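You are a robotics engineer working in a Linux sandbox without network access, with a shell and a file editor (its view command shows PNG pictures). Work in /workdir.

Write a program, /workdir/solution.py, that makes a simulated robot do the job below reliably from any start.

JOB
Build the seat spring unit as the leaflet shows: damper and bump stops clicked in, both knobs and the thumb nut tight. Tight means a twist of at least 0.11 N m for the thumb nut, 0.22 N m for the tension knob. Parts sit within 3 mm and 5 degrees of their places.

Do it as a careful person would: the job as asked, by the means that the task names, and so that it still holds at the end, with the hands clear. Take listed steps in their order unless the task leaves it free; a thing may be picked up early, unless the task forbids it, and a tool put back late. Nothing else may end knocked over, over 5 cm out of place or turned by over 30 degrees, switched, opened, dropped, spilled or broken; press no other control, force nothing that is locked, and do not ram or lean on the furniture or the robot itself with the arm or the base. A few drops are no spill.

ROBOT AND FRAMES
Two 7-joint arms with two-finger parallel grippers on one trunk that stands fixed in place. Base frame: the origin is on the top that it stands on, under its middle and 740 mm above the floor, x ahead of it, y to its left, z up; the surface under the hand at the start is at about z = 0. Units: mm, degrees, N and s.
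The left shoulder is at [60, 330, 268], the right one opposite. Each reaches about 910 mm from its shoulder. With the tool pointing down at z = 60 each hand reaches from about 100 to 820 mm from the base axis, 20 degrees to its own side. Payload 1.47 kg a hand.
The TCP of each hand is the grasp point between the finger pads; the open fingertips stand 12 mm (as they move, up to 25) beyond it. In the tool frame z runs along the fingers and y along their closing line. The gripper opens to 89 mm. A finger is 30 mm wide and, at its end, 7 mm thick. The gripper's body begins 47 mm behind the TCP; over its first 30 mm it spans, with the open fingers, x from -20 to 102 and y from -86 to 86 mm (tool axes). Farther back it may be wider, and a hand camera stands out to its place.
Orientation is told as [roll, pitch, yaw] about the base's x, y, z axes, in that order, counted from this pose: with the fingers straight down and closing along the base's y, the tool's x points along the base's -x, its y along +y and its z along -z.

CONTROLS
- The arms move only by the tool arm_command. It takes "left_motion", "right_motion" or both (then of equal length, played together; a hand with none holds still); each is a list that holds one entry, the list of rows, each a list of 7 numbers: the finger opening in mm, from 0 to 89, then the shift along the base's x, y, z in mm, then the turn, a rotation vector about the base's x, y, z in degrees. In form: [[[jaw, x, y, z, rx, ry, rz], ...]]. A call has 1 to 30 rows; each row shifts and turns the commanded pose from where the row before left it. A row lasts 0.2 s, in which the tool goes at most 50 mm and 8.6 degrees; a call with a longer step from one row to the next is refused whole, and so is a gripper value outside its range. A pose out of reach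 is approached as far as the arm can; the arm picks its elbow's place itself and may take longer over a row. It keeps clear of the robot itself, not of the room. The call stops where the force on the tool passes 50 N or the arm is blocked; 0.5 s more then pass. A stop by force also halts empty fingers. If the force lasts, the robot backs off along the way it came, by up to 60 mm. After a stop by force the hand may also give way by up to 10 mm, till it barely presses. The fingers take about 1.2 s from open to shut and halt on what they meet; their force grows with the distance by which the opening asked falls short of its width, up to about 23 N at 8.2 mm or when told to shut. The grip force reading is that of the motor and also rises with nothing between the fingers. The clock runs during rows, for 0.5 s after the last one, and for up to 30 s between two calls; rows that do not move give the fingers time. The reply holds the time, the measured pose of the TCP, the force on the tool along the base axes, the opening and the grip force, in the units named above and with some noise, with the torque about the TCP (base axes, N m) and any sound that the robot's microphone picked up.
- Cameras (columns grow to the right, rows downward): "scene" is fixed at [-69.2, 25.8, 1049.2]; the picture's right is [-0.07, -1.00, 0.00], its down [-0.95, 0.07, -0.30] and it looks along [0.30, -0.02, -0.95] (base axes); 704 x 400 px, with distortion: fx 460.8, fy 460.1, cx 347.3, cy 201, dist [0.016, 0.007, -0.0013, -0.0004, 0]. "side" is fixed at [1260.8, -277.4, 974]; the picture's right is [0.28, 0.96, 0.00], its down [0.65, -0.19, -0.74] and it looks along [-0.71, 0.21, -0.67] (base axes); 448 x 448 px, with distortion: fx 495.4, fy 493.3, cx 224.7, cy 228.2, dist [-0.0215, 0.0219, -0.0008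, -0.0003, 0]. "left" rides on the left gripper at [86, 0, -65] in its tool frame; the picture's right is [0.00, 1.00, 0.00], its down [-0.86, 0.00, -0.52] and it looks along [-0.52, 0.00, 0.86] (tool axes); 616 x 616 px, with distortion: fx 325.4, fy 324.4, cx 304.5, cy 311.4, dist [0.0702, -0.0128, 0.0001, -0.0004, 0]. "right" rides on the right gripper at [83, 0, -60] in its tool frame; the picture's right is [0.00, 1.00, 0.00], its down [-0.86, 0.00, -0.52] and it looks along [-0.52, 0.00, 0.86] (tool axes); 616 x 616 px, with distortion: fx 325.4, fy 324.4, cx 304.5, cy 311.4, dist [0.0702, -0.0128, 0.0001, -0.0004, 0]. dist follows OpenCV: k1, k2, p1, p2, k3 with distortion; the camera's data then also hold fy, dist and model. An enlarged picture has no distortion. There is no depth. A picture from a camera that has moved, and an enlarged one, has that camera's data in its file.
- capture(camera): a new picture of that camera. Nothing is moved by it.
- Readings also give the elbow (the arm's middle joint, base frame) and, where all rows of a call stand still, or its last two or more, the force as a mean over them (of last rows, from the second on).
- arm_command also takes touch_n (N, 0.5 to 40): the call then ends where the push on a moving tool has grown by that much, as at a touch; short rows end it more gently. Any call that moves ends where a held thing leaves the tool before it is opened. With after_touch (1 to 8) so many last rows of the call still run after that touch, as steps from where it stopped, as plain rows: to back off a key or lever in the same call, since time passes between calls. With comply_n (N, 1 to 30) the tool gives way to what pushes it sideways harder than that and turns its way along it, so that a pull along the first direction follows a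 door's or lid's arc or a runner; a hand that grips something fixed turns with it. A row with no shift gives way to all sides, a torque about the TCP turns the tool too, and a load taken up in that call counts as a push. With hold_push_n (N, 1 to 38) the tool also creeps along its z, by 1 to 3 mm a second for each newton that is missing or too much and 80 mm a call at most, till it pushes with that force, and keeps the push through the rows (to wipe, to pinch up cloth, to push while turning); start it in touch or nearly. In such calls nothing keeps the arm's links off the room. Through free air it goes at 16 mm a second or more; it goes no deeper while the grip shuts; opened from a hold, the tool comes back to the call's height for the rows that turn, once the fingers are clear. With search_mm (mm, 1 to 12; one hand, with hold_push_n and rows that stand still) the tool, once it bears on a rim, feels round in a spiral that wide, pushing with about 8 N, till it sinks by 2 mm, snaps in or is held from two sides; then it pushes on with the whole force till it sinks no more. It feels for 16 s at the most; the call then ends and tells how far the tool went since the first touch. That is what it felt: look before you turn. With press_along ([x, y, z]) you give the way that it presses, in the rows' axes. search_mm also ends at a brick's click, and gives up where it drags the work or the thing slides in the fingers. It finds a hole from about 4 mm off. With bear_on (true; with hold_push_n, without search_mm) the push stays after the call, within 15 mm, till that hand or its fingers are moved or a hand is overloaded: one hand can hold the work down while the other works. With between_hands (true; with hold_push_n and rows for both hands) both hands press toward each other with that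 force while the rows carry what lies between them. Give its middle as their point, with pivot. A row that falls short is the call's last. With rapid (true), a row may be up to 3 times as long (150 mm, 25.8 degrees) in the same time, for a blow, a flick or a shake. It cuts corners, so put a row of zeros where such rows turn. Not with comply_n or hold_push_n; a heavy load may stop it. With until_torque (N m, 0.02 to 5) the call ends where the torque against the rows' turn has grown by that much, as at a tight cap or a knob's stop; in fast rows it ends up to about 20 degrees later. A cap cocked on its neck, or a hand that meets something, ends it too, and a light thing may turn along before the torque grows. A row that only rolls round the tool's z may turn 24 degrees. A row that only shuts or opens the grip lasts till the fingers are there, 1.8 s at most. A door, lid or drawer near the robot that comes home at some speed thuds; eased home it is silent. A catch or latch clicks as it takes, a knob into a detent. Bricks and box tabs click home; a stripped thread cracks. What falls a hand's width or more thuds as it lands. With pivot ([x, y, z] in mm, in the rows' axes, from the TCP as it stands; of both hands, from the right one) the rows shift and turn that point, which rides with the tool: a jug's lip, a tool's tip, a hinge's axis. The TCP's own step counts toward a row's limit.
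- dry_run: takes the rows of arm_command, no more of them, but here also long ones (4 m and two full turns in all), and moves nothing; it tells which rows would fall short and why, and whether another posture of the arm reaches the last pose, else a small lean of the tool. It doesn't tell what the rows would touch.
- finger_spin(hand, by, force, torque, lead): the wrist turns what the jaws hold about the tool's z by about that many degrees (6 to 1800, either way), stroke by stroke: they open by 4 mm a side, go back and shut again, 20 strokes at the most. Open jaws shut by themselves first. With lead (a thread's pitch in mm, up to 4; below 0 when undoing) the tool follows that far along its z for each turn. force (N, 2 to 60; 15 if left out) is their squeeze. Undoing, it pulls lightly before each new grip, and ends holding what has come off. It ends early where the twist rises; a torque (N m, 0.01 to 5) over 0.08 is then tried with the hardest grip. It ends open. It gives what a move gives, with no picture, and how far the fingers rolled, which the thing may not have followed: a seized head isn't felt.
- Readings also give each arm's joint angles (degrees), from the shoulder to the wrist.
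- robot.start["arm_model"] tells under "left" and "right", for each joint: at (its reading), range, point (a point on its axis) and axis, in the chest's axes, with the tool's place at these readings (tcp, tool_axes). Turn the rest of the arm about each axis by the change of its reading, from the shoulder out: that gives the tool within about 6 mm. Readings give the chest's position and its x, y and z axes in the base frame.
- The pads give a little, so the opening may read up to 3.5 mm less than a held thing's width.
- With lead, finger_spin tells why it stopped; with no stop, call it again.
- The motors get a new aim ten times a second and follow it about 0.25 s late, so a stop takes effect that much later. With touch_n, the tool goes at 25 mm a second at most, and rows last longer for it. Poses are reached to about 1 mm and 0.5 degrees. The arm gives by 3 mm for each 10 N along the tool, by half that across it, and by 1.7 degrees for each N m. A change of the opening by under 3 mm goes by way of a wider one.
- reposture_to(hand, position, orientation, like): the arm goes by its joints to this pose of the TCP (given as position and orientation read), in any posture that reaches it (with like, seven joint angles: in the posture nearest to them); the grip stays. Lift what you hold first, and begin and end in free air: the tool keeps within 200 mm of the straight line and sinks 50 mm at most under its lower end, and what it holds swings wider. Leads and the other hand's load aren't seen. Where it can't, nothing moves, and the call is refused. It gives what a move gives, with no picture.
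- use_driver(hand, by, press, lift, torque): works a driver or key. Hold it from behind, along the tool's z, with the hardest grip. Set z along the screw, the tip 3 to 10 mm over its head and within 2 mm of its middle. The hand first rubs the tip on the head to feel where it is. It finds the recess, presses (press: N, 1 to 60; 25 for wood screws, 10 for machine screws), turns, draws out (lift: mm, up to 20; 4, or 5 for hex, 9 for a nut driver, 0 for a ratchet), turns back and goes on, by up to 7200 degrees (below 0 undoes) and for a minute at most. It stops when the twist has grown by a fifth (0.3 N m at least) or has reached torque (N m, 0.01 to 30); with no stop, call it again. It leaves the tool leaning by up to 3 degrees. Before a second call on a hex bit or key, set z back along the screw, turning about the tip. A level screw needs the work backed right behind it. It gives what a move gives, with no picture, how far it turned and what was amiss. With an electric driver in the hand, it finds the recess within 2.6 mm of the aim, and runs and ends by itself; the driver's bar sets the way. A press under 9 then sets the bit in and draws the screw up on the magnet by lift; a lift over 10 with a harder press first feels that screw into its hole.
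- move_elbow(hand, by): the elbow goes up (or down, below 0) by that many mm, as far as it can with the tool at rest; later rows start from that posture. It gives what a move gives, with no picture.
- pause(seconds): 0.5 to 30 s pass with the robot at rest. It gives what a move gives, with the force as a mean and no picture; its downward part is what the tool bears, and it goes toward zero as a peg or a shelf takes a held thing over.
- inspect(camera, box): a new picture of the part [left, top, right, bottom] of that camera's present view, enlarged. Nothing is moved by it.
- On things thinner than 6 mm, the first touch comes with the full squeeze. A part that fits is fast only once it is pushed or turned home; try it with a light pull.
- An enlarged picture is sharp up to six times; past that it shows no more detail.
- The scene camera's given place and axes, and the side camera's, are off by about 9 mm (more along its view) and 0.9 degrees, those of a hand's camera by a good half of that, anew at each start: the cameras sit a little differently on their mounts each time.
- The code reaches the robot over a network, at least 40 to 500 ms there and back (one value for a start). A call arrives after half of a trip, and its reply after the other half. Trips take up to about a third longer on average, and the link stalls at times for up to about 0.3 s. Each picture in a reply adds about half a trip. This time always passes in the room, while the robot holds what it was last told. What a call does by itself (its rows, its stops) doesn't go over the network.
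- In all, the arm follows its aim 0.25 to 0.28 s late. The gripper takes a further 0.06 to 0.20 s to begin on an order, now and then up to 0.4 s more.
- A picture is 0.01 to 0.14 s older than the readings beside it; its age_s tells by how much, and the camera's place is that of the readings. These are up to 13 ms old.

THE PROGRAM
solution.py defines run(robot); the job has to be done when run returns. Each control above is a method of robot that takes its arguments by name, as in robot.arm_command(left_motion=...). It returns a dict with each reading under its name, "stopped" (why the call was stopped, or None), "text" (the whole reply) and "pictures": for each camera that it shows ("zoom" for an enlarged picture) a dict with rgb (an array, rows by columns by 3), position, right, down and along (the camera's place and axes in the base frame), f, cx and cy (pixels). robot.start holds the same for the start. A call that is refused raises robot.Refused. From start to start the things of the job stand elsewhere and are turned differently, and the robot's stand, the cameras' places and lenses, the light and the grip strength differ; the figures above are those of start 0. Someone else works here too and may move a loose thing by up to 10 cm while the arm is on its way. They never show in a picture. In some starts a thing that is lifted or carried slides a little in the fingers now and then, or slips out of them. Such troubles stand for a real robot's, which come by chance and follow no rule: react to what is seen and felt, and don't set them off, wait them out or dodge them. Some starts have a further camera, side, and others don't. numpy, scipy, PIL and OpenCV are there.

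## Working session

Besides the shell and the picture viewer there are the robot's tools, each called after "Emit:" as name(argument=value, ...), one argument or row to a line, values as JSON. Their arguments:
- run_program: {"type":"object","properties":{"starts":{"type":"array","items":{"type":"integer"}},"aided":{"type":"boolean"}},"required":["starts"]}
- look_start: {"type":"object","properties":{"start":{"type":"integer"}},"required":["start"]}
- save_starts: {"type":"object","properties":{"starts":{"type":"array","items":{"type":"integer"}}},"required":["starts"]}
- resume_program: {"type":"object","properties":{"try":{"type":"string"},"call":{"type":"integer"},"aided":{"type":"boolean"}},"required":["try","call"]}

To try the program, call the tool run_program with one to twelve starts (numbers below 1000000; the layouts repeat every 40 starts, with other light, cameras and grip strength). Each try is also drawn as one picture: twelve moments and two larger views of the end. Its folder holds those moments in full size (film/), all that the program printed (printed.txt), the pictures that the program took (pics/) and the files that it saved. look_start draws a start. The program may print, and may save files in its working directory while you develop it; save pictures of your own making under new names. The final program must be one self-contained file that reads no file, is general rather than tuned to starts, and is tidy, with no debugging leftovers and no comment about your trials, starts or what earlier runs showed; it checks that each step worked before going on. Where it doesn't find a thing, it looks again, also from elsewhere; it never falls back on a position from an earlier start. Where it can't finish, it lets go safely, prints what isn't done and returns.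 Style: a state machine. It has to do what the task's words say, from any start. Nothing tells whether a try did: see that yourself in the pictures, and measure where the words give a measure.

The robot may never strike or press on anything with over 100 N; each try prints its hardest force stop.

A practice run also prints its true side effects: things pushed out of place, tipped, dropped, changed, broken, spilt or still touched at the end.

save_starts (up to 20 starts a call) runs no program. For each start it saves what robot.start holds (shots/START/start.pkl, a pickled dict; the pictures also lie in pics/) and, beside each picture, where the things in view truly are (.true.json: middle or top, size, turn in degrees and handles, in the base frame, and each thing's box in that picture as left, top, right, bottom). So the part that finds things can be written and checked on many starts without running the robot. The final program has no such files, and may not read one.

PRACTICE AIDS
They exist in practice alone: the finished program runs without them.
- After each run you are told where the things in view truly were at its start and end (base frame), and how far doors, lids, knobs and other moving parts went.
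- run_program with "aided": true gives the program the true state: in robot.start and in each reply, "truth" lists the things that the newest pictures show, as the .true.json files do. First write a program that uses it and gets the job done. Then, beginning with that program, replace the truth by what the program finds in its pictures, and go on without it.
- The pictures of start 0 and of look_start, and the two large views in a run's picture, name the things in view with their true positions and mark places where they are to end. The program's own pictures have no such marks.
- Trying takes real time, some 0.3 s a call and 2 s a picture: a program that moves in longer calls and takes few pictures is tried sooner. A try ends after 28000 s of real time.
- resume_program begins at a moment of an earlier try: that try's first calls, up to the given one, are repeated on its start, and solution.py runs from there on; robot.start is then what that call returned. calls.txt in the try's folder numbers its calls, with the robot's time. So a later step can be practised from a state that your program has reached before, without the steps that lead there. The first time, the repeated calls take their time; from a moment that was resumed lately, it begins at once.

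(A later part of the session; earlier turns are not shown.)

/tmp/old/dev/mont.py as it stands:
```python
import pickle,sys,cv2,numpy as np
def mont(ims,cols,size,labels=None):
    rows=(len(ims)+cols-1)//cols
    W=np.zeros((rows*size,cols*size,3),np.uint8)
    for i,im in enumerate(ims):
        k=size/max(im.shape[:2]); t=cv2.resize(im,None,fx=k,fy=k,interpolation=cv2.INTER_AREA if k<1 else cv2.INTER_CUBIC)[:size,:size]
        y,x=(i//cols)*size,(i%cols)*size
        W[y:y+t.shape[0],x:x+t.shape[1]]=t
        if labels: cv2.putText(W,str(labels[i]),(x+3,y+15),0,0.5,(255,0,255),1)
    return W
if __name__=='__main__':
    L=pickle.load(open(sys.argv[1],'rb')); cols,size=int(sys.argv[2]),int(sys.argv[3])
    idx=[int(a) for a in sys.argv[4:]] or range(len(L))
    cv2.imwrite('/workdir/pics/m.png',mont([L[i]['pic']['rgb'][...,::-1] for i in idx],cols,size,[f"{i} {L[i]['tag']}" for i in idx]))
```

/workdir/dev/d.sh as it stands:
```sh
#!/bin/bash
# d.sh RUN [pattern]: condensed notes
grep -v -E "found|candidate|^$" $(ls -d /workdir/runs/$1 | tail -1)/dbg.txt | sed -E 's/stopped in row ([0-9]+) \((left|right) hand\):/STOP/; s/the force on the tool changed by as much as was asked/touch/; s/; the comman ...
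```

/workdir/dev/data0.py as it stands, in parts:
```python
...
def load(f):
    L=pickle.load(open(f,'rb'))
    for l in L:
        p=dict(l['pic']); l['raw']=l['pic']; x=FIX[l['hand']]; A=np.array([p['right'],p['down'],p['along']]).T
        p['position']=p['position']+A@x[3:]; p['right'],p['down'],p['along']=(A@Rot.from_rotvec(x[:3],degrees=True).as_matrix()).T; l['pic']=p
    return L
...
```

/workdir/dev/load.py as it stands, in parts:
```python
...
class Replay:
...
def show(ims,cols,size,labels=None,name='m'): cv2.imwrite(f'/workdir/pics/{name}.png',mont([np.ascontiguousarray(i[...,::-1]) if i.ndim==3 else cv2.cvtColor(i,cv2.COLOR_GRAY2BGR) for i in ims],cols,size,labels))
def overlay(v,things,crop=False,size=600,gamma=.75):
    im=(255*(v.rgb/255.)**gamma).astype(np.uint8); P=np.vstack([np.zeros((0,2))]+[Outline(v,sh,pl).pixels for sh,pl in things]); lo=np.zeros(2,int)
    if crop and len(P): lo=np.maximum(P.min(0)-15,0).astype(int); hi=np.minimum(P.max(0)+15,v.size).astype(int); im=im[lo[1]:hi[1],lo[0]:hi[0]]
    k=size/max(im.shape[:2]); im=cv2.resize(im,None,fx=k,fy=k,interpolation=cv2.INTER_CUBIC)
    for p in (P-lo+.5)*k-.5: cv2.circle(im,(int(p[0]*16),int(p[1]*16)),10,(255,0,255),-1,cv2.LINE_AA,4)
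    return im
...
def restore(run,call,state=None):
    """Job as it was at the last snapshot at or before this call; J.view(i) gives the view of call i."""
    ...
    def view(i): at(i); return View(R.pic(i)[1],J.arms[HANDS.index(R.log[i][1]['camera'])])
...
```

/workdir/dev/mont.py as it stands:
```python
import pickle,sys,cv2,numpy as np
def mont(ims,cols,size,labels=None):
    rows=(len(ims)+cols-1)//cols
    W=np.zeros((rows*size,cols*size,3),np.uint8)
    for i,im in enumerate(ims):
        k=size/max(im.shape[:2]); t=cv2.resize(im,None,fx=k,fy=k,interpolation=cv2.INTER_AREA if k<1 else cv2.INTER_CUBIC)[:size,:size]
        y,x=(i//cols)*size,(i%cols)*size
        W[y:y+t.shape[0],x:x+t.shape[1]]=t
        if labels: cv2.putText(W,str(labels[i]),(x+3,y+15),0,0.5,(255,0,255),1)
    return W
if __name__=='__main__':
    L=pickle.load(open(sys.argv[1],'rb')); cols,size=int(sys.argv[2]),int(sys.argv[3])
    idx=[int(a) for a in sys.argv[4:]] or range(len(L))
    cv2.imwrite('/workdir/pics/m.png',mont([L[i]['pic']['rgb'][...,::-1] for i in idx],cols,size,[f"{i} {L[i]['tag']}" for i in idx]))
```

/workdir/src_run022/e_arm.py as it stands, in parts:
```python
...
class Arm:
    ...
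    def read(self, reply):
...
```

Emit:
run_program(
  starts=[123,126,127,129,131,133,134,135,137,138,139],
  aided=true,
)

```text
start 123: the program ran to its end; ended at 1551 s after 486 calls; force stops 0; side effects: none; picture: runs/022_start123/film.png
truly, at the start (base frame, mm): spring unit base middle [380.0, 150.0, 64.0], turned -90.0 degrees; seat bracket middle [126.0, 191.0, 14.0], turned 165.0 degrees; rubber buffer middle [234.0, -10.0, 6.0], turned -164.0 degrees; spring cup middle [397.0, 449.0, 10.0], turned 162.0 degrees; coil spring middle [205.0, 378.0, 36.0], turned -43.0 degrees; guide bush middle [587.0, -125.0, 14.0], turned -9.0 degrees; spring cup middle [346.0, 578.0, 10.0], turned -129.0 degrees; coil spring middle [249.0, 466.0, 36.0], turned -134.0 degrees; guide bush middle [214.0, -125.0, 14.0], turned -116.0 degrees; damper middle [438.0, -224.0, 55.0], turned -96.0 degrees; thumb nut middle [290.0, -29.0, 9.0], turned 96.0 degrees; bump stop middle [481.0, 180.0, 24.0], turned 173.0 degrees; tension knob middle [281.0, -129.0, 12.0], turned 170.0 degrees; bump stop middle [175.0, -199.0, 24.0], turned 134.0 degrees; tension knob middle [296.0, -215.0, 12.0], turned 89.0 degrees; leaflet middle [626.0, 155.0, 133.0], turned -85.0 degrees
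truly, at the end (base frame, mm): spring unit base middle [380.0, 150.0, 64.0], turned -90.0 degrees; seat bracket middle [380.0, 150.0, 101.0], turned -90.0 degrees; rubber buffer middle [380.0, 150.0, 100.0], turned -155.0 degrees; spring cup middle [380.0, 50.0, 21.0], turned 176.0 degrees; coil spring middle [382.0, 249.0, 53.0], turned -131.0 degrees; guide bush middle [379.0, 50.0, 94.0], turned 29.0 degrees; spring cup middle [381.0, 250.0, 21.0], turned -126.0 degrees; coil spring middle [381.0, 50.0, 53.0], turned 135.0 degrees; guide bush middle [381.0, 250.0, 94.0], turned -25.0 degrees; damper middle [380.0, 150.0, 67.0], turned -6.0 degrees; thumb nut middle [380.0, 150.0, 114.0], turned 157.0 degrees; bump stop middle [380.0, 198.0, 27.0], turned -112.0 degrees; tension knob middle [380.0, 250.0, 119.0], turned -46.0 degrees; bump stop middle [380.0, 102.0, 27.0], turned -14.0 degrees; tension knob middle [380.0, 50.0, 119.0], turned -46.0 degrees
pick: the fingers did not close on the bump stop as they should
the bump stop has not clicked in
carry: the part slipped out of the fingers
the spring is not in its place
pick: the part slipped out of the fingers
calls 487 real 1692 cpu 202 MB 304 began 16:27:26

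start 126: the program ran to its end; ended at 1279 s after 384 calls; force stops 0; side effects: none; picture: runs/022_start126/film.png
truly, at the start (base frame, mm): spring unit base middle [380.0, 50.0, 64.0], turned -90.0 degrees; seat bracket middle [168.0, 70.0, 23.0], turned 116.0 degrees; rubber buffer middle [245.0, -344.0, 6.0], turned -16.0 degrees; spring cup middle [268.0, 432.0, 10.0], turned 114.0 degrees; coil spring middle [152.0, 246.0, 36.0], turned -66.0 degrees; guide bush middle [89.0, -207.0, 14.0], turned 85.0 degrees; spring cup middle [402.0, 319.0, 10.0], turned 177.0 degrees; coil spring middle [477.0, 327.0, 36.0], turned 132.0 degrees; guide bush middle [265.0, -115.0, 14.0], turned -133.0 degrees; damper middle [495.0, -298.0, 55.0], turned -87.0 degrees; thumb nut middle [191.0, -340.0, 9.0], turned 176.0 degrees; bump stop middle [495.0, 5.0, 24.0], turned 22.0 degrees; tension knob middle [315.0, -308.0, 12.0], turned 114.0 degrees; bump stop middle [419.0, -428.0, 24.0], turned -62.0 degrees; tension knob middle [366.0, -151.0, 12.0], turned -85.0 degrees; leaflet middle [639.0, 50.0, 133.0], turned -90.0 degrees
truly, at the end (base frame, mm): spring unit base middle [380.0, 50.0, 64.0], turned -90.0 degrees; seat bracket middle [379.0, 50.0, 101.0], turned 90.0 degrees; rubber buffer middle [380.0, 49.0, 100.0], turned -91.0 degrees; spring cup middle [381.0, -50.0, 21.0], turned -36.0 degrees; coil spring middle [381.0, -51.0, 53.0], turned -111.0 degrees; guide bush middle [380.0, 151.0, 94.0], turned -80.0 degrees; spring cup middle [380.0, 149.0, 21.0], turned 125.0 degrees; coil spring middle [379.0, 149.0, 53.0], turned 176.0 degrees; guide bush middle [379.0, -50.0, 94.0], turned -42.0 degrees; damper middle [380.0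, 50.0, 67.0], turned -42.0 degrees; thumb nut middle [380.0, 50.0, 114.0], turned 58.0 degrees; bump stop middle [380.0, 2.0, 27.0], turned -173.0 degrees; tension knob middle [380.0, -50.0, 119.0], turned 108.0 degrees; bump stop middle [380.0, 98.0, 27.0], turned 148.0 degrees; tension knob middle [380.0, 150.0, 119.0], turned -148.0 degrees
calls 385 real 1455 cpu 103 MB 304 began 16:27:47

start 127: the program ran to its end; ended at 990 s after 386 calls; force stops 0; side effects: none; picture: runs/022_start127/film.png
truly, at the start (base frame, mm): spring unit base middle [600.0, -30.0, 64.0], turned 180.0 degrees; seat bracket middle [677.0, 193.0, 12.0], turned -10.0 degrees; rubber buffer middle [130.0, 95.0, 6.0], turned 49.0 degrees; spring cup middle [610.0, -137.0, 10.0], turned 81.0 degrees; coil spring middle [863.0, -257.0, 36.0], turned 88.0 degrees; guide bush middle [205.0, -153.0, 14.0], turned 134.0 degrees; spring cup middle [802.0, 29.0, 10.0], turned -172.0 degrees; coil spring middle [831.0, -47.0, 36.0], turned -32.0 degrees; guide bush middle [280.0, 226.0, 14.0], turned -83.0 degrees; damper middle [214.0, -75.0, 55.0], turned 178.0 degrees; thumb nut middle [332.0, -185.0, 9.0], turned -134.0 degrees; bump stop middle [342.0, 91.0, 24.0], turned 10.0 degrees; tension knob middle [435.0, 70.0, 12.0], turned 170.0 degrees; bump stop middle [510.0, 164.0, 24.0], turned 161.0 degrees; tension knob middle [395.0, 234.0, 12.0], turned 109.0 degrees; parts rack middle [270.0, -51.0, 9.0], turned 178.0 degrees
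truly, at the end (base frame, mm): spring unit base middle [600.0, -30.0, 64.0], turned 180.0 degrees; seat bracket middle [677.0, 193.0, 12.0], turned -10.0 degrees; rubber buffer middle [130.0, 95.0, 6.0], turned 49.0 degrees; spring cup middle [500.0, -30.0, 22.0], turned -143.0 degrees; coil spring middle [863.0, -257.0, 36.0], turned 88.0 degrees; guide bush middle [205.0, -153.0, 14.0], turned 134.0 degrees; spring cup middle [700.0, -30.0, 22.0], turned -35.0 degrees; coil spring middle [700.0, -29.0, 53.0], turned -108.0 degrees; guide bush middle [280.0, 226.0, 14.0], turned -83.0 degrees; damper middle [600.0, -30.0, 67.0], turned 148.0 degrees; thumb nut middle [332.0, -185.0, 9.0], turned -134.0 degrees; bump stop middle [648.0, -30.0, 27.0], turned 160.0 degrees; tension knob middle [435.0, 70.0, 12.0], turned 170.0 degrees; bump stop middle [552.0, -30.0, 27.0], turned 12.0 degrees; tension knob middle [395.0, 234.0, 12.0], turned 109.0 degrees
carry: the part slipped out of the fingers
the spring cup is not in its place
carry: the part slipped out of the fingers
no way to take the spring
no way to take the spring
no way to take the spring
no way to take the spring
no way to take the spring
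no way to take the spring
no way to take the spring
not done: 1 x spring
not done: 1 x bracket
not done: 2 x guide bush
not done: 2 x tension knob
not done: 1 x rubber buffer
not done: 1 x thumb nut
calls 387 real 1892 cpu 993 MB 324 began 16:26:57

start 129: the program ran to its end; ended at 1543 s after 517 calls; force stops 0; side effects: none; picture: runs/022_start129/film.png
truly, at the start (base frame, mm): spring unit base middle [380.0, -300.0, 64.0], turned -90.0 degrees; seat bracket middle [169.0, -124.0, 12.0], turned 94.0 degrees; rubber buffer middle [185.0, -746.0, 6.0], turned -90.0 degrees; spring cup middle [251.0, 5.0, 10.0], turned -84.0 degrees; coil spring middle [482.0, -213.0, 36.0], turned 83.0 degrees; guide bush middle [480.0, -539.0, 14.0], turned -31.0 degrees; spring cup middle [489.0, -13.0, 10.0], turned 46.0 degrees; coil spring middle [314.0, -96.0, 36.0], turned -59.0 degrees; guide bush middle [380.0, -709.0, 14.0], turned -63.0 degrees; damper middle [402.0, -641.0, 55.0], turned -93.0 degrees; thumb nut middle [294.0, -421.0, 9.0], turned 11.0 degrees; bump stop middle [284.0, -616.0, 24.0], turned 146.0 degrees; tension knob middle [228.0, -454.0, 12.0], turned -85.0 degrees; bump stop middle [576.0, -644.0, 24.0], turned 136.0 degrees; tension knob middle [206.0, -687.0, 12.0], turned 105.0 degrees; leaflet middle [642.0, -265.0, 133.0], turned -89.0 degrees
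truly, at the end (base frame, mm): spring unit base middle [379.0, -300.0, 64.0], turned -90.0 degrees; seat bracket middle [379.0, -301.0, 101.0], turned 90.0 degrees; rubber buffer middle [379.0, -301.0, 100.0], turned 28.0 degrees; spring cup middle [379.0, -401.0, 21.0], turned 14.0 degrees; coil spring middle [378.0, -402.0, 53.0], turned 52.0 degrees; guide bush middle [379.0, -400.0, 94.0], turned 54.0 degrees; spring cup middle [379.0, -201.0, 21.0], turned 113.0 degrees; coil spring middle [379.0, -202.0, 53.0], turned -50.0 degrees; guide bush middle [379.0, -201.0, 94.0], turned -63.0 degrees; damper middle [379.0, -300.0, 67.0], turned -17.0 degrees; thumb nut middle [379.0, -300.0, 114.0], turned -80.0 degrees; bump stop middle [379.0, -348.0, 27.0], turned 86.0 degrees; tension knob middle [379.0, -200.0, 119.0], turned -167.0 degrees; bump stop middle [379.0, -252.0, 27.0], turned 1.0 degrees; tension knob middle [379.0, -400.0, 119.0], turned -131.0 degrees
pick: the fingers did not close on the spring cup as they should
pick: the part slipped out of the fingers
pick: the part slipped out of the fingers
pick: the part slipped out of the fingers
carry: the part slipped out of the fingers
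calls 518 real 1767 cpu 306 MB 333 began 16:27:51

start 131: the program ran to its end; ended at 706 s after 288 calls; force stops 0; side effects: none; picture: runs/022_start131/film.png
truly, at the start (base frame, mm): spring unit base middle [446.0, -191.0, 64.0], turned -45.0 degrees; seat bracket middle [296.0, -374.0, 18.0], turned -81.0 degrees; rubber buffer middle [448.0, -498.0, 6.0], turned -171.0 degrees; spring cup middle [132.0, -172.0, 10.0], turned -62.0 degrees; coil spring middle [231.0, -31.0, 36.0], turned -97.0 degrees; guide bush middle [500.0, -423.0, 14.0], turned 149.0 degrees; spring cup middle [127.0, 122.0, 10.0], turned 58.0 degrees; coil spring middle [535.0, -141.0, 36.0], turned -117.0 degrees; guide bush middle [554.0, -447.0, 14.0], turned 141.0 degrees; damper middle [741.0, -357.0, 55.0], turned -42.0 degrees; thumb nut middle [595.0, -184.0, 9.0], turned -4.0 degrees; bump stop middle [529.0, -375.0, 24.0], turned -49.0 degrees; tension knob middle [692.0, -542.0, 12.0], turned 87.0 degrees; bump stop middle [860.0, -283.0, 24.0], turned 28.0 degrees; tension knob middle [780.0, -493.0, 12.0], turned -158.0 degrees; bracket rest middle [362.0, -291.0, 6.0], turned -51.0 degrees
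truly, at the end (base frame, mm): spring unit base middle [446.0, -191.0, 64.0], turned -45.0 degrees; seat bracket middle [296.0, -374.0, 18.0], turned -81.0 degrees; rubber buffer middle [448.0, -498.0, 6.0], turned -171.0 degrees; spring cup middle [132.0, -172.0, 10.0], turned -62.0 degrees; coil spring middle [231.0, -31.0, 36.0], turned -97.0 degrees; guide bush middle [500.0, -423.0, 14.0], turned 149.0 degrees; spring cup middle [127.0, 122.0, 10.0], turned 58.0 degrees; coil spring middle [521.0, -121.0, 36.0], turned -110.0 degrees; guide bush middle [554.0, -447.0, 14.0], turned 141.0 degrees; damper middle [555.0, -131.0, 13.0], turned 151.0 degrees; thumb nut middle [597.0, -185.0, 9.0], turned -6.0 degrees; bump stop middle [529.0, -375.0, 24.0], turned -49.0 degrees; tension knob middle [692.0, -542.0, 12.0], turned 87.0 degrees; bump stop middle [860.0, -283.0, 24.0], turned 28.0 degrees; tension knob middle [780.0, -493.0, 12.0], turned -158.0 degrees
carry: the part slipped out of the fingers
the damper is not in its place
no way to take the damper
no way to take the damper
no way to take the damper
no way to take the damper
no way to take the damper
not done: 1 x damper
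not done: 2 x bump stop
not done: 2 x spring cup
not done: 2 x spring
not done: 1 x bracket
not done: 2 x guide bush
not done: 2 x tension knob
not done: 1 x rubber buffer
not done: 1 x thumb nut
calls 289 real 1057 cpu 275 MB 305 began 16:27:22

start 133: the program ran to its end; ended at 1195 s after 394 calls; force stops 0; side effects: none; picture: runs/022_start133/film.png
truly, at the start (base frame, mm): spring unit base middle [406.0, 76.0, 64.0], turned -81.0 degrees; seat bracket middle [155.0, 29.0, 12.0], turned -102.0 degrees; rubber buffer middle [445.0, -402.0, 6.0], turned -171.0 degrees; spring cup middle [425.0, 319.0, 10.0], turned 123.0 degrees; coil spring middle [519.0, 291.0, 36.0], turned 105.0 degrees; guide bush middle [151.0, -177.0, 14.0], turned -31.0 degrees; spring cup middle [475.0, 403.0, 10.0], turned 18.0 degrees; coil spring middle [169.0, 243.0, 36.0], turned -8.0 degrees; guide bush middle [293.0, -365.0, 14.0], turned -69.0 degrees; damper middle [439.0, -234.0, 55.0], turned -72.0 degrees; thumb nut middle [404.0, -339.0, 9.0], turned 179.0 degrees; bump stop middle [207.0, -328.0, 24.0], turned 160.0 degrees; tension knob middle [578.0, -342.0, 12.0], turned -92.0 degrees; bump stop middle [298.0, -17.0, 24.0], turned 112.0 degrees; tension knob middle [239.0, -161.0, 12.0], turned -146.0 degrees; leaflet middle [605.0, -51.0, 133.0], turned -92.0 degrees
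truly, at the end (base frame, mm): spring unit base middle [406.0, 76.0, 64.0], turned -81.0 degrees; seat bracket middle [406.0, 76.0, 101.0], turned -82.0 degrees; rubber buffer middle [405.0, 76.0, 100.0], turned -147.0 degrees; spring cup middle [390.0, 174.0, 21.0], turned 93.0 degrees; coil spring middle [389.0, 174.0, 53.0], turned 156.0 degrees; guide bush middle [392.0, 175.0, 94.0], turned -173.0 degrees; spring cup middle [420.0, -22.0, 21.0], turned 63.0 degrees; coil spring middle [420.0, -22.0, 53.0], turned -44.0 degrees; guide bush middle [420.0, -23.0, 94.0], turned -106.0 degrees; damper middle [406.0, 76.0, 67.0], turned 40.0 degrees; thumb nut middle [406.0, 76.0, 114.0], turned 174.0 degrees; bump stop middle [413.0, 28.0, 27.0], turned -26.0 degrees; tension knob middle [391.0, 175.0, 119.0], turned -112.0 degrees; bump stop middle [399.0, 123.0, 27.0], turned -1.0 degrees; tension knob middle [420.0, -23.0, 119.0], turned 149.0 degrees
calls 395 real 1476 cpu 140 MB 306 began 16:27:25

start 134: the program ran to its end; ended at 1218 s after 396 calls; force stops 0; side effects: none; picture: runs/022_start134/film.png
truly, at the start (base frame, mm): spring unit base middle [330.0, 100.0, 64.0], turned -90.0 degrees; seat bracket middle [134.0, 163.0, 15.0], turned 174.0 degrees; rubber buffer middle [396.0, -189.0, 6.0], turned -142.0 degrees; spring cup middle [436.0, 260.0, 10.0], turned 166.0 degrees; coil spring middle [340.0, 306.0, 36.0], turned -153.0 degrees; guide bush middle [105.0, -67.0, 14.0], turned -118.0 degrees; spring cup middle [238.0, 278.0, 10.0], turned 180.0 degrees; coil spring middle [404.0, 484.0, 36.0], turned 82.0 degrees; guide bush middle [533.0, -175.0, 14.0], turned -159.0 degrees; damper middle [333.0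, -251.0, 55.0], turned -89.0 degrees; thumb nut middle [443.0, -352.0, 9.0], turned 35.0 degrees; bump stop middle [416.0, 3.0, 24.0], turned 115.0 degrees; tension knob middle [181.0, -244.0, 12.0], turned 118.0 degrees; bump stop middle [165.0, -170.0, 24.0], turned -160.0 degrees; tension knob middle [412.0, -114.0, 12.0], turned 155.0 degrees; leaflet middle [589.0, 100.0, 133.0], turned -90.0 degrees
truly, at the end (base frame, mm): spring unit base middle [330.0, 100.0, 64.0], turned -90.0 degrees; seat bracket middle [330.0, 101.0, 101.0], turned -90.0 degrees; rubber buffer middle [330.0, 101.0, 100.0], turned 37.0 degrees; spring cup middle [329.0, 1.0, 21.0], turned 152.0 degrees; coil spring middle [331.0, 201.0, 53.0], turned 103.0 degrees; guide bush middle [329.0, 0.0, 94.0], turned 178.0 degrees; spring cup middle [330.0, 200.0, 21.0], turned 61.0 degrees; coil spring middle [328.0, 1.0, 53.0], turned 98.0 degrees; guide bush middle [330.0, 200.0, 94.0], turned 6.0 degrees; damper middle [330.0, 100.0, 67.0], turned 1.0 degrees; thumb nut middle [330.0, 100.0, 114.0], turned 69.0 degrees; bump stop middle [330.0, 52.0, 27.0], turned 59.0 degrees; tension knob middle [330.0, 0.0, 119.0], turned -55.0 degrees; bump stop middle [330.0, 148.0, 27.0], turned -130.0 degrees; tension knob middle [330.0, 200.0, 119.0], turned 133.0 degrees
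pick: the fingers did not close on the bump stop as they should
calls 397 real 1548 cpu 183 MB 301 began 16:27:24

start 135: the program ran to its end; ended at 1270 s after 420 calls; force stops 0; side effects: none; picture: runs/022_start135/film.png
truly, at the start (base frame, mm): spring unit base middle [330.0, 0.0, 64.0], turned -90.0 degrees; seat bracket middle [265.0, 206.0, 12.0], turned -173.0 degrees; rubber buffer middle [104.0, -131.0, 6.0], turned 41.0 degrees; spring cup middle [70.0, 106.0, 10.0], turned -145.0 degrees; coil spring middle [440.0, 148.0, 36.0], turned -106.0 degrees; guide bush middle [438.0, -186.0, 14.0], turned -133.0 degrees; spring cup middle [392.0, 313.0, 10.0], turned -152.0 degrees; coil spring middle [261.0, 402.0, 36.0], turned 57.0 degrees; guide bush middle [267.0, -269.0, 14.0], turned -77.0 degrees; damper middle [384.0, -389.0, 55.0], turned -103.0 degrees; thumb nut middle [240.0, -146.0, 9.0], turned 0.0 degrees; bump stop middle [491.0, -347.0, 24.0], turned -93.0 degrees; tension knob middle [79.0, -65.0, 12.0], turned 43.0 degrees; bump stop middle [361.0, -178.0, 24.0], turned -38.0 degrees; tension knob middle [446.0, -86.0, 12.0], turned -80.0 degrees; parts rack middle [371.0, -329.0, 9.0], turned -103.0 degrees
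truly, at the end (base frame, mm): spring unit base middle [330.0, 0.0, 64.0], turned -90.0 degrees; seat bracket middle [330.0, 0.0, 101.0], turned -90.0 degrees; rubber buffer middle [331.0, 0.0, 100.0], turned 86.0 degrees; spring cup middle [329.0, -100.0, 21.0], turned 126.0 degrees; coil spring middle [331.0, 100.0, 53.0], turned -106.0 degrees; guide bush middle [331.0, 100.0, 94.0], turned 2.0 degrees; spring cup middle [330.0, 100.0, 21.0], turned -106.0 degrees; coil spring middle [328.0, -101.0, 53.0], turned -120.0 degrees; guide bush middle [329.0, -100.0, 94.0], turned -136.0 degrees; damper middle [330.0, 0.0, 67.0], turned -43.0 degrees; thumb nut middle [330.0, 0.0, 114.0], turned 59.0 degrees; bump stop middle [330.0, 48.0, 27.0], turned 102.0 degrees; tension knob middle [330.0, -100.0, 119.0], turned -48.0 degrees; bump stop middle [330.0, -48.0, 27.0], turned -9.0 degrees; tension knob middle [330.0, 100.0, 119.0], turned 104.0 degrees
pick: the fingers did not close on the spring as they should
calls 421 real 1465 cpu 116 MB 300 began 16:27:49

start 137: the program ran to its end; ended at 1173 s after 361 calls; force stops 0; side effects: none; picture: runs/022_start137/film.png
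truly, at the start (base frame, mm): spring unit base middle [380.0, 50.0, 64.0], turned -90.0 degrees; seat bracket middle [153.0, -27.0, 12.0], turned -102.0 degrees; rubber buffer middle [176.0, -240.0, 6.0], turned -142.0 degrees; spring cup middle [455.0, 247.0, 10.0], turned -171.0 degrees; coil spring middle [482.0, 101.0, 36.0], turned -156.0 degrees; guide bush middle [83.0, -233.0, 14.0], turned -82.0 degrees; spring cup middle [467.0, 490.0, 10.0], turned 98.0 degrees; coil spring middle [364.0, 404.0, 36.0], turned 48.0 degrees; guide bush middle [476.0, -95.0, 14.0], turned -131.0 degrees; damper middle [407.0, -310.0, 55.0], turned -85.0 degrees; thumb nut middle [528.0, -286.0, 9.0], turned 34.0 degrees; bump stop middle [258.0, -102.0, 24.0], turned 102.0 degrees; tension knob middle [500.0, -7.0, 12.0], turned 172.0 degrees; bump stop middle [297.0, 47.0, 24.0], turned 78.0 degrees; tension knob middle [255.0, -181.0, 12.0], turned 13.0 degrees; parts rack middle [376.0, -258.0, 9.0], turned -85.0 degrees
truly, at the end (base frame, mm): spring unit base middle [380.0, 50.0, 64.0], turned -90.0 degrees; seat bracket middle [380.0, 49.0, 101.0], turned -90.0 degrees; rubber buffer middle [380.0, 49.0, 100.0], turned 84.0 degrees; spring cup middle [380.0, 149.0, 21.0], turned 156.0 degrees; coil spring middle [381.0, -51.0, 53.0], turned -126.0 degrees; guide bush middle [379.0, -50.0, 94.0], turned 159.0 degrees; spring cup middle [380.0, -51.0, 21.0], turned 115.0 degrees; coil spring middle [381.0, 149.0, 53.0], turned 77.0 degrees; guide bush middle [379.0, 150.0, 94.0], turned -176.0 degrees; damper middle [380.0, 50.0, 67.0], turned -40.0 degrees; thumb nut middle [380.0, 50.0, 114.0], turned 51.0 degrees; bump stop middle [380.0, 2.0, 27.0], turned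 -78.0 degrees; tension knob middle [380.0, -50.0, 119.0], turned 135.0 degrees; bump stop middle [380.0, 98.0, 27.0], turned -43.0 degrees; tension knob middle [380.0, 150.0, 119.0], turned -76.0 degrees
calls 362 real 1416 cpu 106 MB 299 began 16:26:59

start 138: the program ran to its end; ended at 1239 s after 446 calls; force stops 0; side effects: none; picture: runs/022_start138/film.png
truly, at the start (base frame, mm): spring unit base middle [454.0, -137.0, 64.0], turned -34.0 degrees; seat bracket middle [344.0, -415.0, 21.0], turned -158.0 degrees; rubber buffer middle [837.0, -322.0, 6.0], turned -27.0 degrees; spring cup middle [175.0, 102.0, 10.0], turned -100.0 degrees; coil spring middle [235.0, -8.0, 36.0], turned 106.0 degrees; guide bush middle [377.0, -221.0, 14.0], turned -169.0 degrees; spring cup middle [435.0, 139.0, 10.0], turned -37.0 degrees; coil spring middle [172.0, -83.0, 36.0], turned -8.0 degrees; guide bush middle [774.0, -509.0, 14.0], turned 122.0 degrees; damper middle [744.0, -416.0, 55.0], turned -43.0 degrees; thumb nut middle [834.0, -441.0, 9.0], turned -120.0 degrees; bump stop middle [507.0, -346.0, 24.0], turned 144.0 degrees; tension knob middle [535.0, -496.0, 12.0], turned 66.0 degrees; bump stop middle [618.0, -499.0, 24.0], turned 80.0 degrees; tension knob middle [428.0, -563.0, 12.0], turned -146.0 degrees; bracket rest middle [360.0, -316.0, 6.0], turned -56.0 degrees
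truly, at the end (base frame, mm): spring unit base middle [454.0, -137.0, 64.0], turned -34.0 degrees; seat bracket middle [454.0, -137.0, 101.0], turned -34.0 degrees; rubber buffer middle [454.0, -138.0, 100.0], turned -135.0 degrees; spring cup middle [537.0, -193.0, 21.0], turned 164.0 degrees; coil spring middle [372.0, -81.0, 53.0], turned -109.0 degrees; guide bush middle [371.0, -81.0, 94.0], turned -66.0 degrees; spring cup middle [371.0, -82.0, 21.0], turned 113.0 degrees; coil spring middle [536.0, -193.0, 53.0], turned -102.0 degrees; guide bush middle [537.0, -192.0, 94.0], turned -90.0 degrees; damper middle [454.0, -137.0, 67.0], turned -2.0 degrees; thumb nut middle [454.0, -137.0, 114.0], turned 159.0 degrees; bump stop middle [414.0, -110.0, 27.0], turned -115.0 degrees; tension knob middle [537.0, -193.0, 119.0], turned 139.0 degrees; bump stop middle [494.0, -164.0, 27.0], turned -134.0 degrees; tension knob middle [371.0, -81.0, 119.0], turned -80.0 degrees
carry: the part slipped out of the fingers
pick: the part slipped out of the fingers
calls 447 real 1473 cpu 113 MB 300 began 16:27:00

start 139: the program ran to its end; ended at 1091 s after 363 calls; force stops 0; side effects: none; picture: runs/022_start139/film.png
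truly, at the start (base frame, mm): spring unit base middle [383.0, -131.0, 64.0], turned 131.0 degrees; seat bracket middle [299.0, -381.0, 18.0], turned -88.0 degrees; rubber buffer middle [538.0, -567.0, 6.0], turned 164.0 degrees; spring cup middle [157.0, -74.0, 10.0], turned 40.0 degrees; coil spring middle [358.0, 153.0, 36.0], turned -35.0 degrees; guide bush middle [594.0, -273.0, 14.0], turned 110.0 degrees; spring cup middle [181.0, -276.0, 10.0], turned -29.0 degrees; coil spring middle [112.0, -1.0, 36.0], turned -39.0 degrees; guide bush middle [640.0, -585.0, 14.0], turned 174.0 degrees; damper middle [734.0, -427.0, 55.0], turned -46.0 degrees; thumb nut middle [795.0, -308.0, 9.0], turned -73.0 degrees; bump stop middle [615.0, -465.0, 24.0], turned -58.0 degrees; tension knob middle [521.0, -388.0, 12.0], turned 37.0 degrees; bump stop middle [551.0, -238.0, 24.0], turned -21.0 degrees; tension knob middle [466.0, -436.0, 12.0], turned 27.0 degrees; leaflet middle [645.0, -22.0, 133.0], turned -45.0 degrees
truly, at the end (base frame, mm): spring unit base middle [382.0, -131.0, 64.0], turned 131.0 degrees; seat bracket middle [383.0, -131.0, 101.0], turned -49.0 degrees; rubber buffer middle [382.0, -131.0, 100.0], turned 71.0 degrees; spring cup middle [317.0, -56.0, 21.0], turned 59.0 degrees; coil spring middle [317.0, -55.0, 53.0], turned 96.0 degrees; guide bush middle [317.0, -55.0, 94.0], turned 0.0 degrees; spring cup middle [448.0, -207.0, 21.0], turned -122.0 degrees; coil spring middle [448.0, -205.0, 53.0], turned -89.0 degrees; guide bush middle [448.0, -206.0, 94.0], turned -100.0 degrees; damper middle [382.0, -131.0, 67.0], turned 161.0 degrees; thumb nut middle [382.0, -131.0, 114.0], turned -151.0 degrees; bump stop middle [414.0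, -167.0, 27.0], turned -123.0 degrees; tension knob middle [448.0, -206.0, 119.0], turned -62.0 degrees; bump stop middle [351.0, -95.0, 27.0], turned 124.0 degrees; tension knob middle [317.0, -55.0, 119.0], turned 86.0 degrees
calls 364 real 1403 cpu 85 MB 307 began 16:27:00
```

```bash
cd /workdir; grep leaflet runs/022_start127/dbg.txt; bash dev/d.sh 022_start127 170 | grep -A14 "plan spring r" | tail -16;  bash dev/d.sh 022_start127 170 | tail -8; echo; bash dev/d.sh 022_start131 170 | tail -n +8 | head -50
```

```text
[15 22s] leaflet (array([ 604.6, -292.1,    0. ]), -90.08713395595314)
[35 62s] leaflet (array([ 600.6, -288.4,    0. ]), -89.69613923999361)
[317 624s] plan spring right 100 4.0 lean 38 drop 0
[320 656s] seen [830.9 -46.9 -0.] [-0.1 -0.5 -0.] 0 0.79
[325 664s] gripped 43.9 [0.3 0.1 -0.1]
[330 672s] held [-0.5 0. -0.4] [-0.3 -0.6 -0.2] 0.93 43.9
[331 672s] base support 0.8
[331 672s] base [0. 0.5 0.] -0.44
[332 674s] over [0.5 -0.2 115.7] [0.1 0.1 -0.1]
[333 679s] down [0.1 1.1 0.] [-0.3 -0.2 2.5] False False
[336 683s] check [0.2 1.3 -4.6] 0.73
[336 683s] nudge spring [863. -257.2 36.] None
[339 717s] again [('spring', array([863. , -256.9, 36.]), 0)]
[339 717s] missing [] 1
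[344 726s] look_over spring [863.2 -257. 36.] 0 54 0.9
[344 726s] nudge spring [863.2 -257. 36.] None
[346 760s] again [('spring', array([862.7, -257.2, 36.]), 0)]
[370 892s] missing [] 1
[375 905s] look_over spring [863.2 -256.9 36.] 0 38 0.9
[375 905s] nudge spring [863.2 -256.9 36.] None
[377 939s] again [('spring', array([862.8, -257.6, 36.]), 0)]
[377 939s] missing [] 1
[383 953s] look_over spring [863.5 -257. 36.] 0 60 0.9
[383 953s] nudge spring [863.5 -257. 36.] None
[383 953s] DEV CAP

[55 103s] plan damper right 0 2.1 lean 0 drop 0
[58 135s] seen [740.1 -357. -0.] [-0.4 0.3 -0.] 0 0.79
[62 142s] gripped 24.8 [0.2 -0.8 0.1]
[65 148s] TROUBLE carry the part slipped out of the fingers
[69 152s] check [0.7 -0.2 -2.6] 0.0
[74 159s] check again [-0.2 0.9 0.] 0.0
[83 170s] again [('damper', array([587.9, -154.2, 13.]), 90)]
[83 170s] missing [] 4
[88 194s] look_over damper [592.7 -153.4 13.] 90 40 0.61
[88 194s] nudge damper [592.7 -153.4 13.] None
[90 212s] again [('damper', array([556.3, -188.7, 55.]), 0)]
[90 212s] missing [] 1
[94 218s] look_over damper [546.5 -192.8 13.] 90 -134 0.63
[94 218s] nudge damper [546.5 -192.8 13.] ('right', np.float64(10.6), array([-0.4, 34. , 0.]))
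[106 252s] again [('damper', array([597.5, -121.2, 17.3]), 94)]
[106 252s] missing [] 2
[112 269s] look_over damper [567.1 -149.3 13.] 90 -141 0.56
[112 269s] nudge damper [567.1 -149.3 13.] None
[114 291s] missing ['damper'] 1
[124 304s] again [('damper', array([575.4, -140.9, 55.]), 0)]
[124 304s] missing [] 5
[129 324s] look_over damper [588.2 -140.1 13.] 90 37 0.53
[129 324s] nudge damper [588.2 -140.1 13.] None
[131 344s] missing ['damper'] 1
[145 372s] again [('damper', array([568.8, -132.5, 55.]), 0)]
[145 372s] missing [] 5
[150 387s] look_over damper [582.7 -127.7 16.2] 92 63 0.55
[150 387s] nudge damper [582.7 -127.7 16.2] None
[154 406s] missing ['damper'] 2
[167 437s] again [('damper', array([577.5, -142.9, 55.]), 0)]
[167 437s] missing [] 6
[172 453s] look_over failed 0.49
[172 453s] nudge damper [583.1 -125.1 13.] None
[174 466s] missing ['damper'] 1
[188 494s] again [('damper', array([567. , -131.2, 55.]), 0)]
[188 494s] missing [] 5
[195 513s] look_over failed 0.5
[195 513s] nudge damper [592.8 -104.1 13.] ('right', np.float64(15.9), array([-24., 24., 0.]))
[208 544s] missing ['damper'] 1
[221 569s] missing ['damper'] 5
[239 606s] missing ['damper'] 10
[282 677s] again [('damper', array([553.1, -208.9, 13.]), 90)]
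[282 677s] missing [] 24
[286 689s] look_over failed 0.47
[286 689s] nudge damper [528.4 -172.8 55.] None
```

View /workdir/runs/022_start131/film.png

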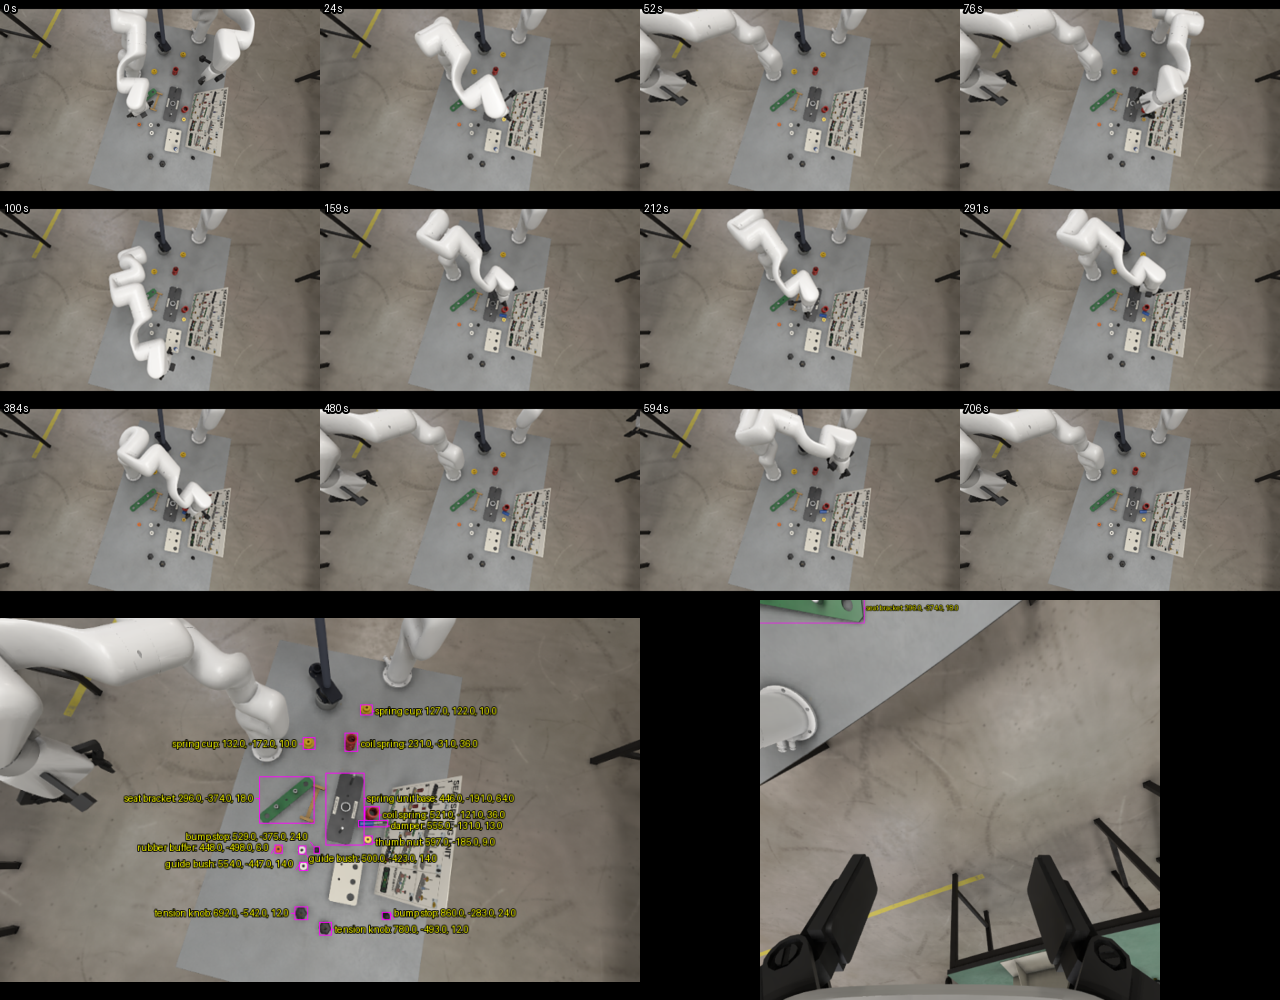

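```bash
cd /workdir; export OMP_NUM_THREADS=1; cat > /tmp/t.py <<'E'
exec(open('dev/load.py').read())
ims=[];lab=[]
for call in (88,94,112,129):
    J=restore('022_start131',call,'nudge'); p=J.part
    print(call,p.middle,[ (t['name'],t['centre'],t['yaw'],t['tilt']) for t in J.R.log[call][2].get('truth',[]) or J.R.log[call-1][2]['truth'] if t['name'] in('damper','thumb nut') or t['name']=='coil spring' and t['centre'][0]>400])
    print('   ',[(t.name,t.middle) for t in J.things if t.name in('thumb nut','spring','leaflet')])
    for i in [i for i in range(call-6,call+1) if i in J.R.files and J.R.log[i][0]=='inspect'][-2:]:
        ims.append(overlay(J.view(i),[(p.shape,p.pose)],False,500)); lab.append(str(i))
show(ims,4,470,lab)
E
python /tmp/t.py
```

```text
88 [ 592.7 -153.4   13. ] [('coil spring', [535.0, -141.0, 36.0], -117.0, 0), ('damper', [586.0, -155.0, 27.0], 149.0, 74), ('thumb nut', [597.0, -185.0, 9.0], -6.0, 0)]
    [('leaflet', array([683.9, -74.2, 132.5])), ('spring', array([230.6, -31.3,  36. ])), ('spring', array([ 535.1, -140.9,   36. ])), ('thumb nut', array([ 594.6, -184.2,    8.5]))]
94 [ 546.5 -192.8   13. ] [('coil spring', [535.0, -141.0, 36.0], -117.0, 0), ('damper', [586.0, -155.0, 27.0], 149.0, 74), ('thumb nut', [597.0, -185.0, 9.0], -6.0, 0)]
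    [('leaflet', array([683.9, -74.2, 132.5])), ('spring', array([230.6, -31.3,  36. ])), ('spring', array([ 535.1, -140.9,   36. ])), ('thumb nut', array([ 594.6, -184.2,    8.5]))]
112 [ 567.1 -149.3   13. ] [('coil spring', [529.0, -126.0, 36.0], -106.0, 0), ('damper', [587.0, -134.0, 28.0], 134.0, 72), ('thumb nut', [597.0, -185.0, 9.0], -6.0, 0)]
    [('leaflet', array([683.9, -74.2, 132.5])), ('spring', array([230.6, -31.3,  36. ])), ('spring', array([ 535.1, -140.9,   36. ])), ('thumb nut', array([ 594.6, -184.2,    8.5]))]
129 [ 588.2 -140.1   13. ] [('coil spring', [529.0, -126.0, 36.0], -106.0, 0), ('damper', [587.0, -134.0, 28.0], 134.0, 72), ('thumb nut', [597.0, -185.0, 9.0], -6.0, 0)]
    [('leaflet', array([683.9, -74.2, 132.5])), ('spring', array([230.6, -31.3,  36. ])), ('spring', array([ 535.1, -140.9,   36. ])), ('thumb nut', array([ 594.6, -184.2,    8.5]))]
```

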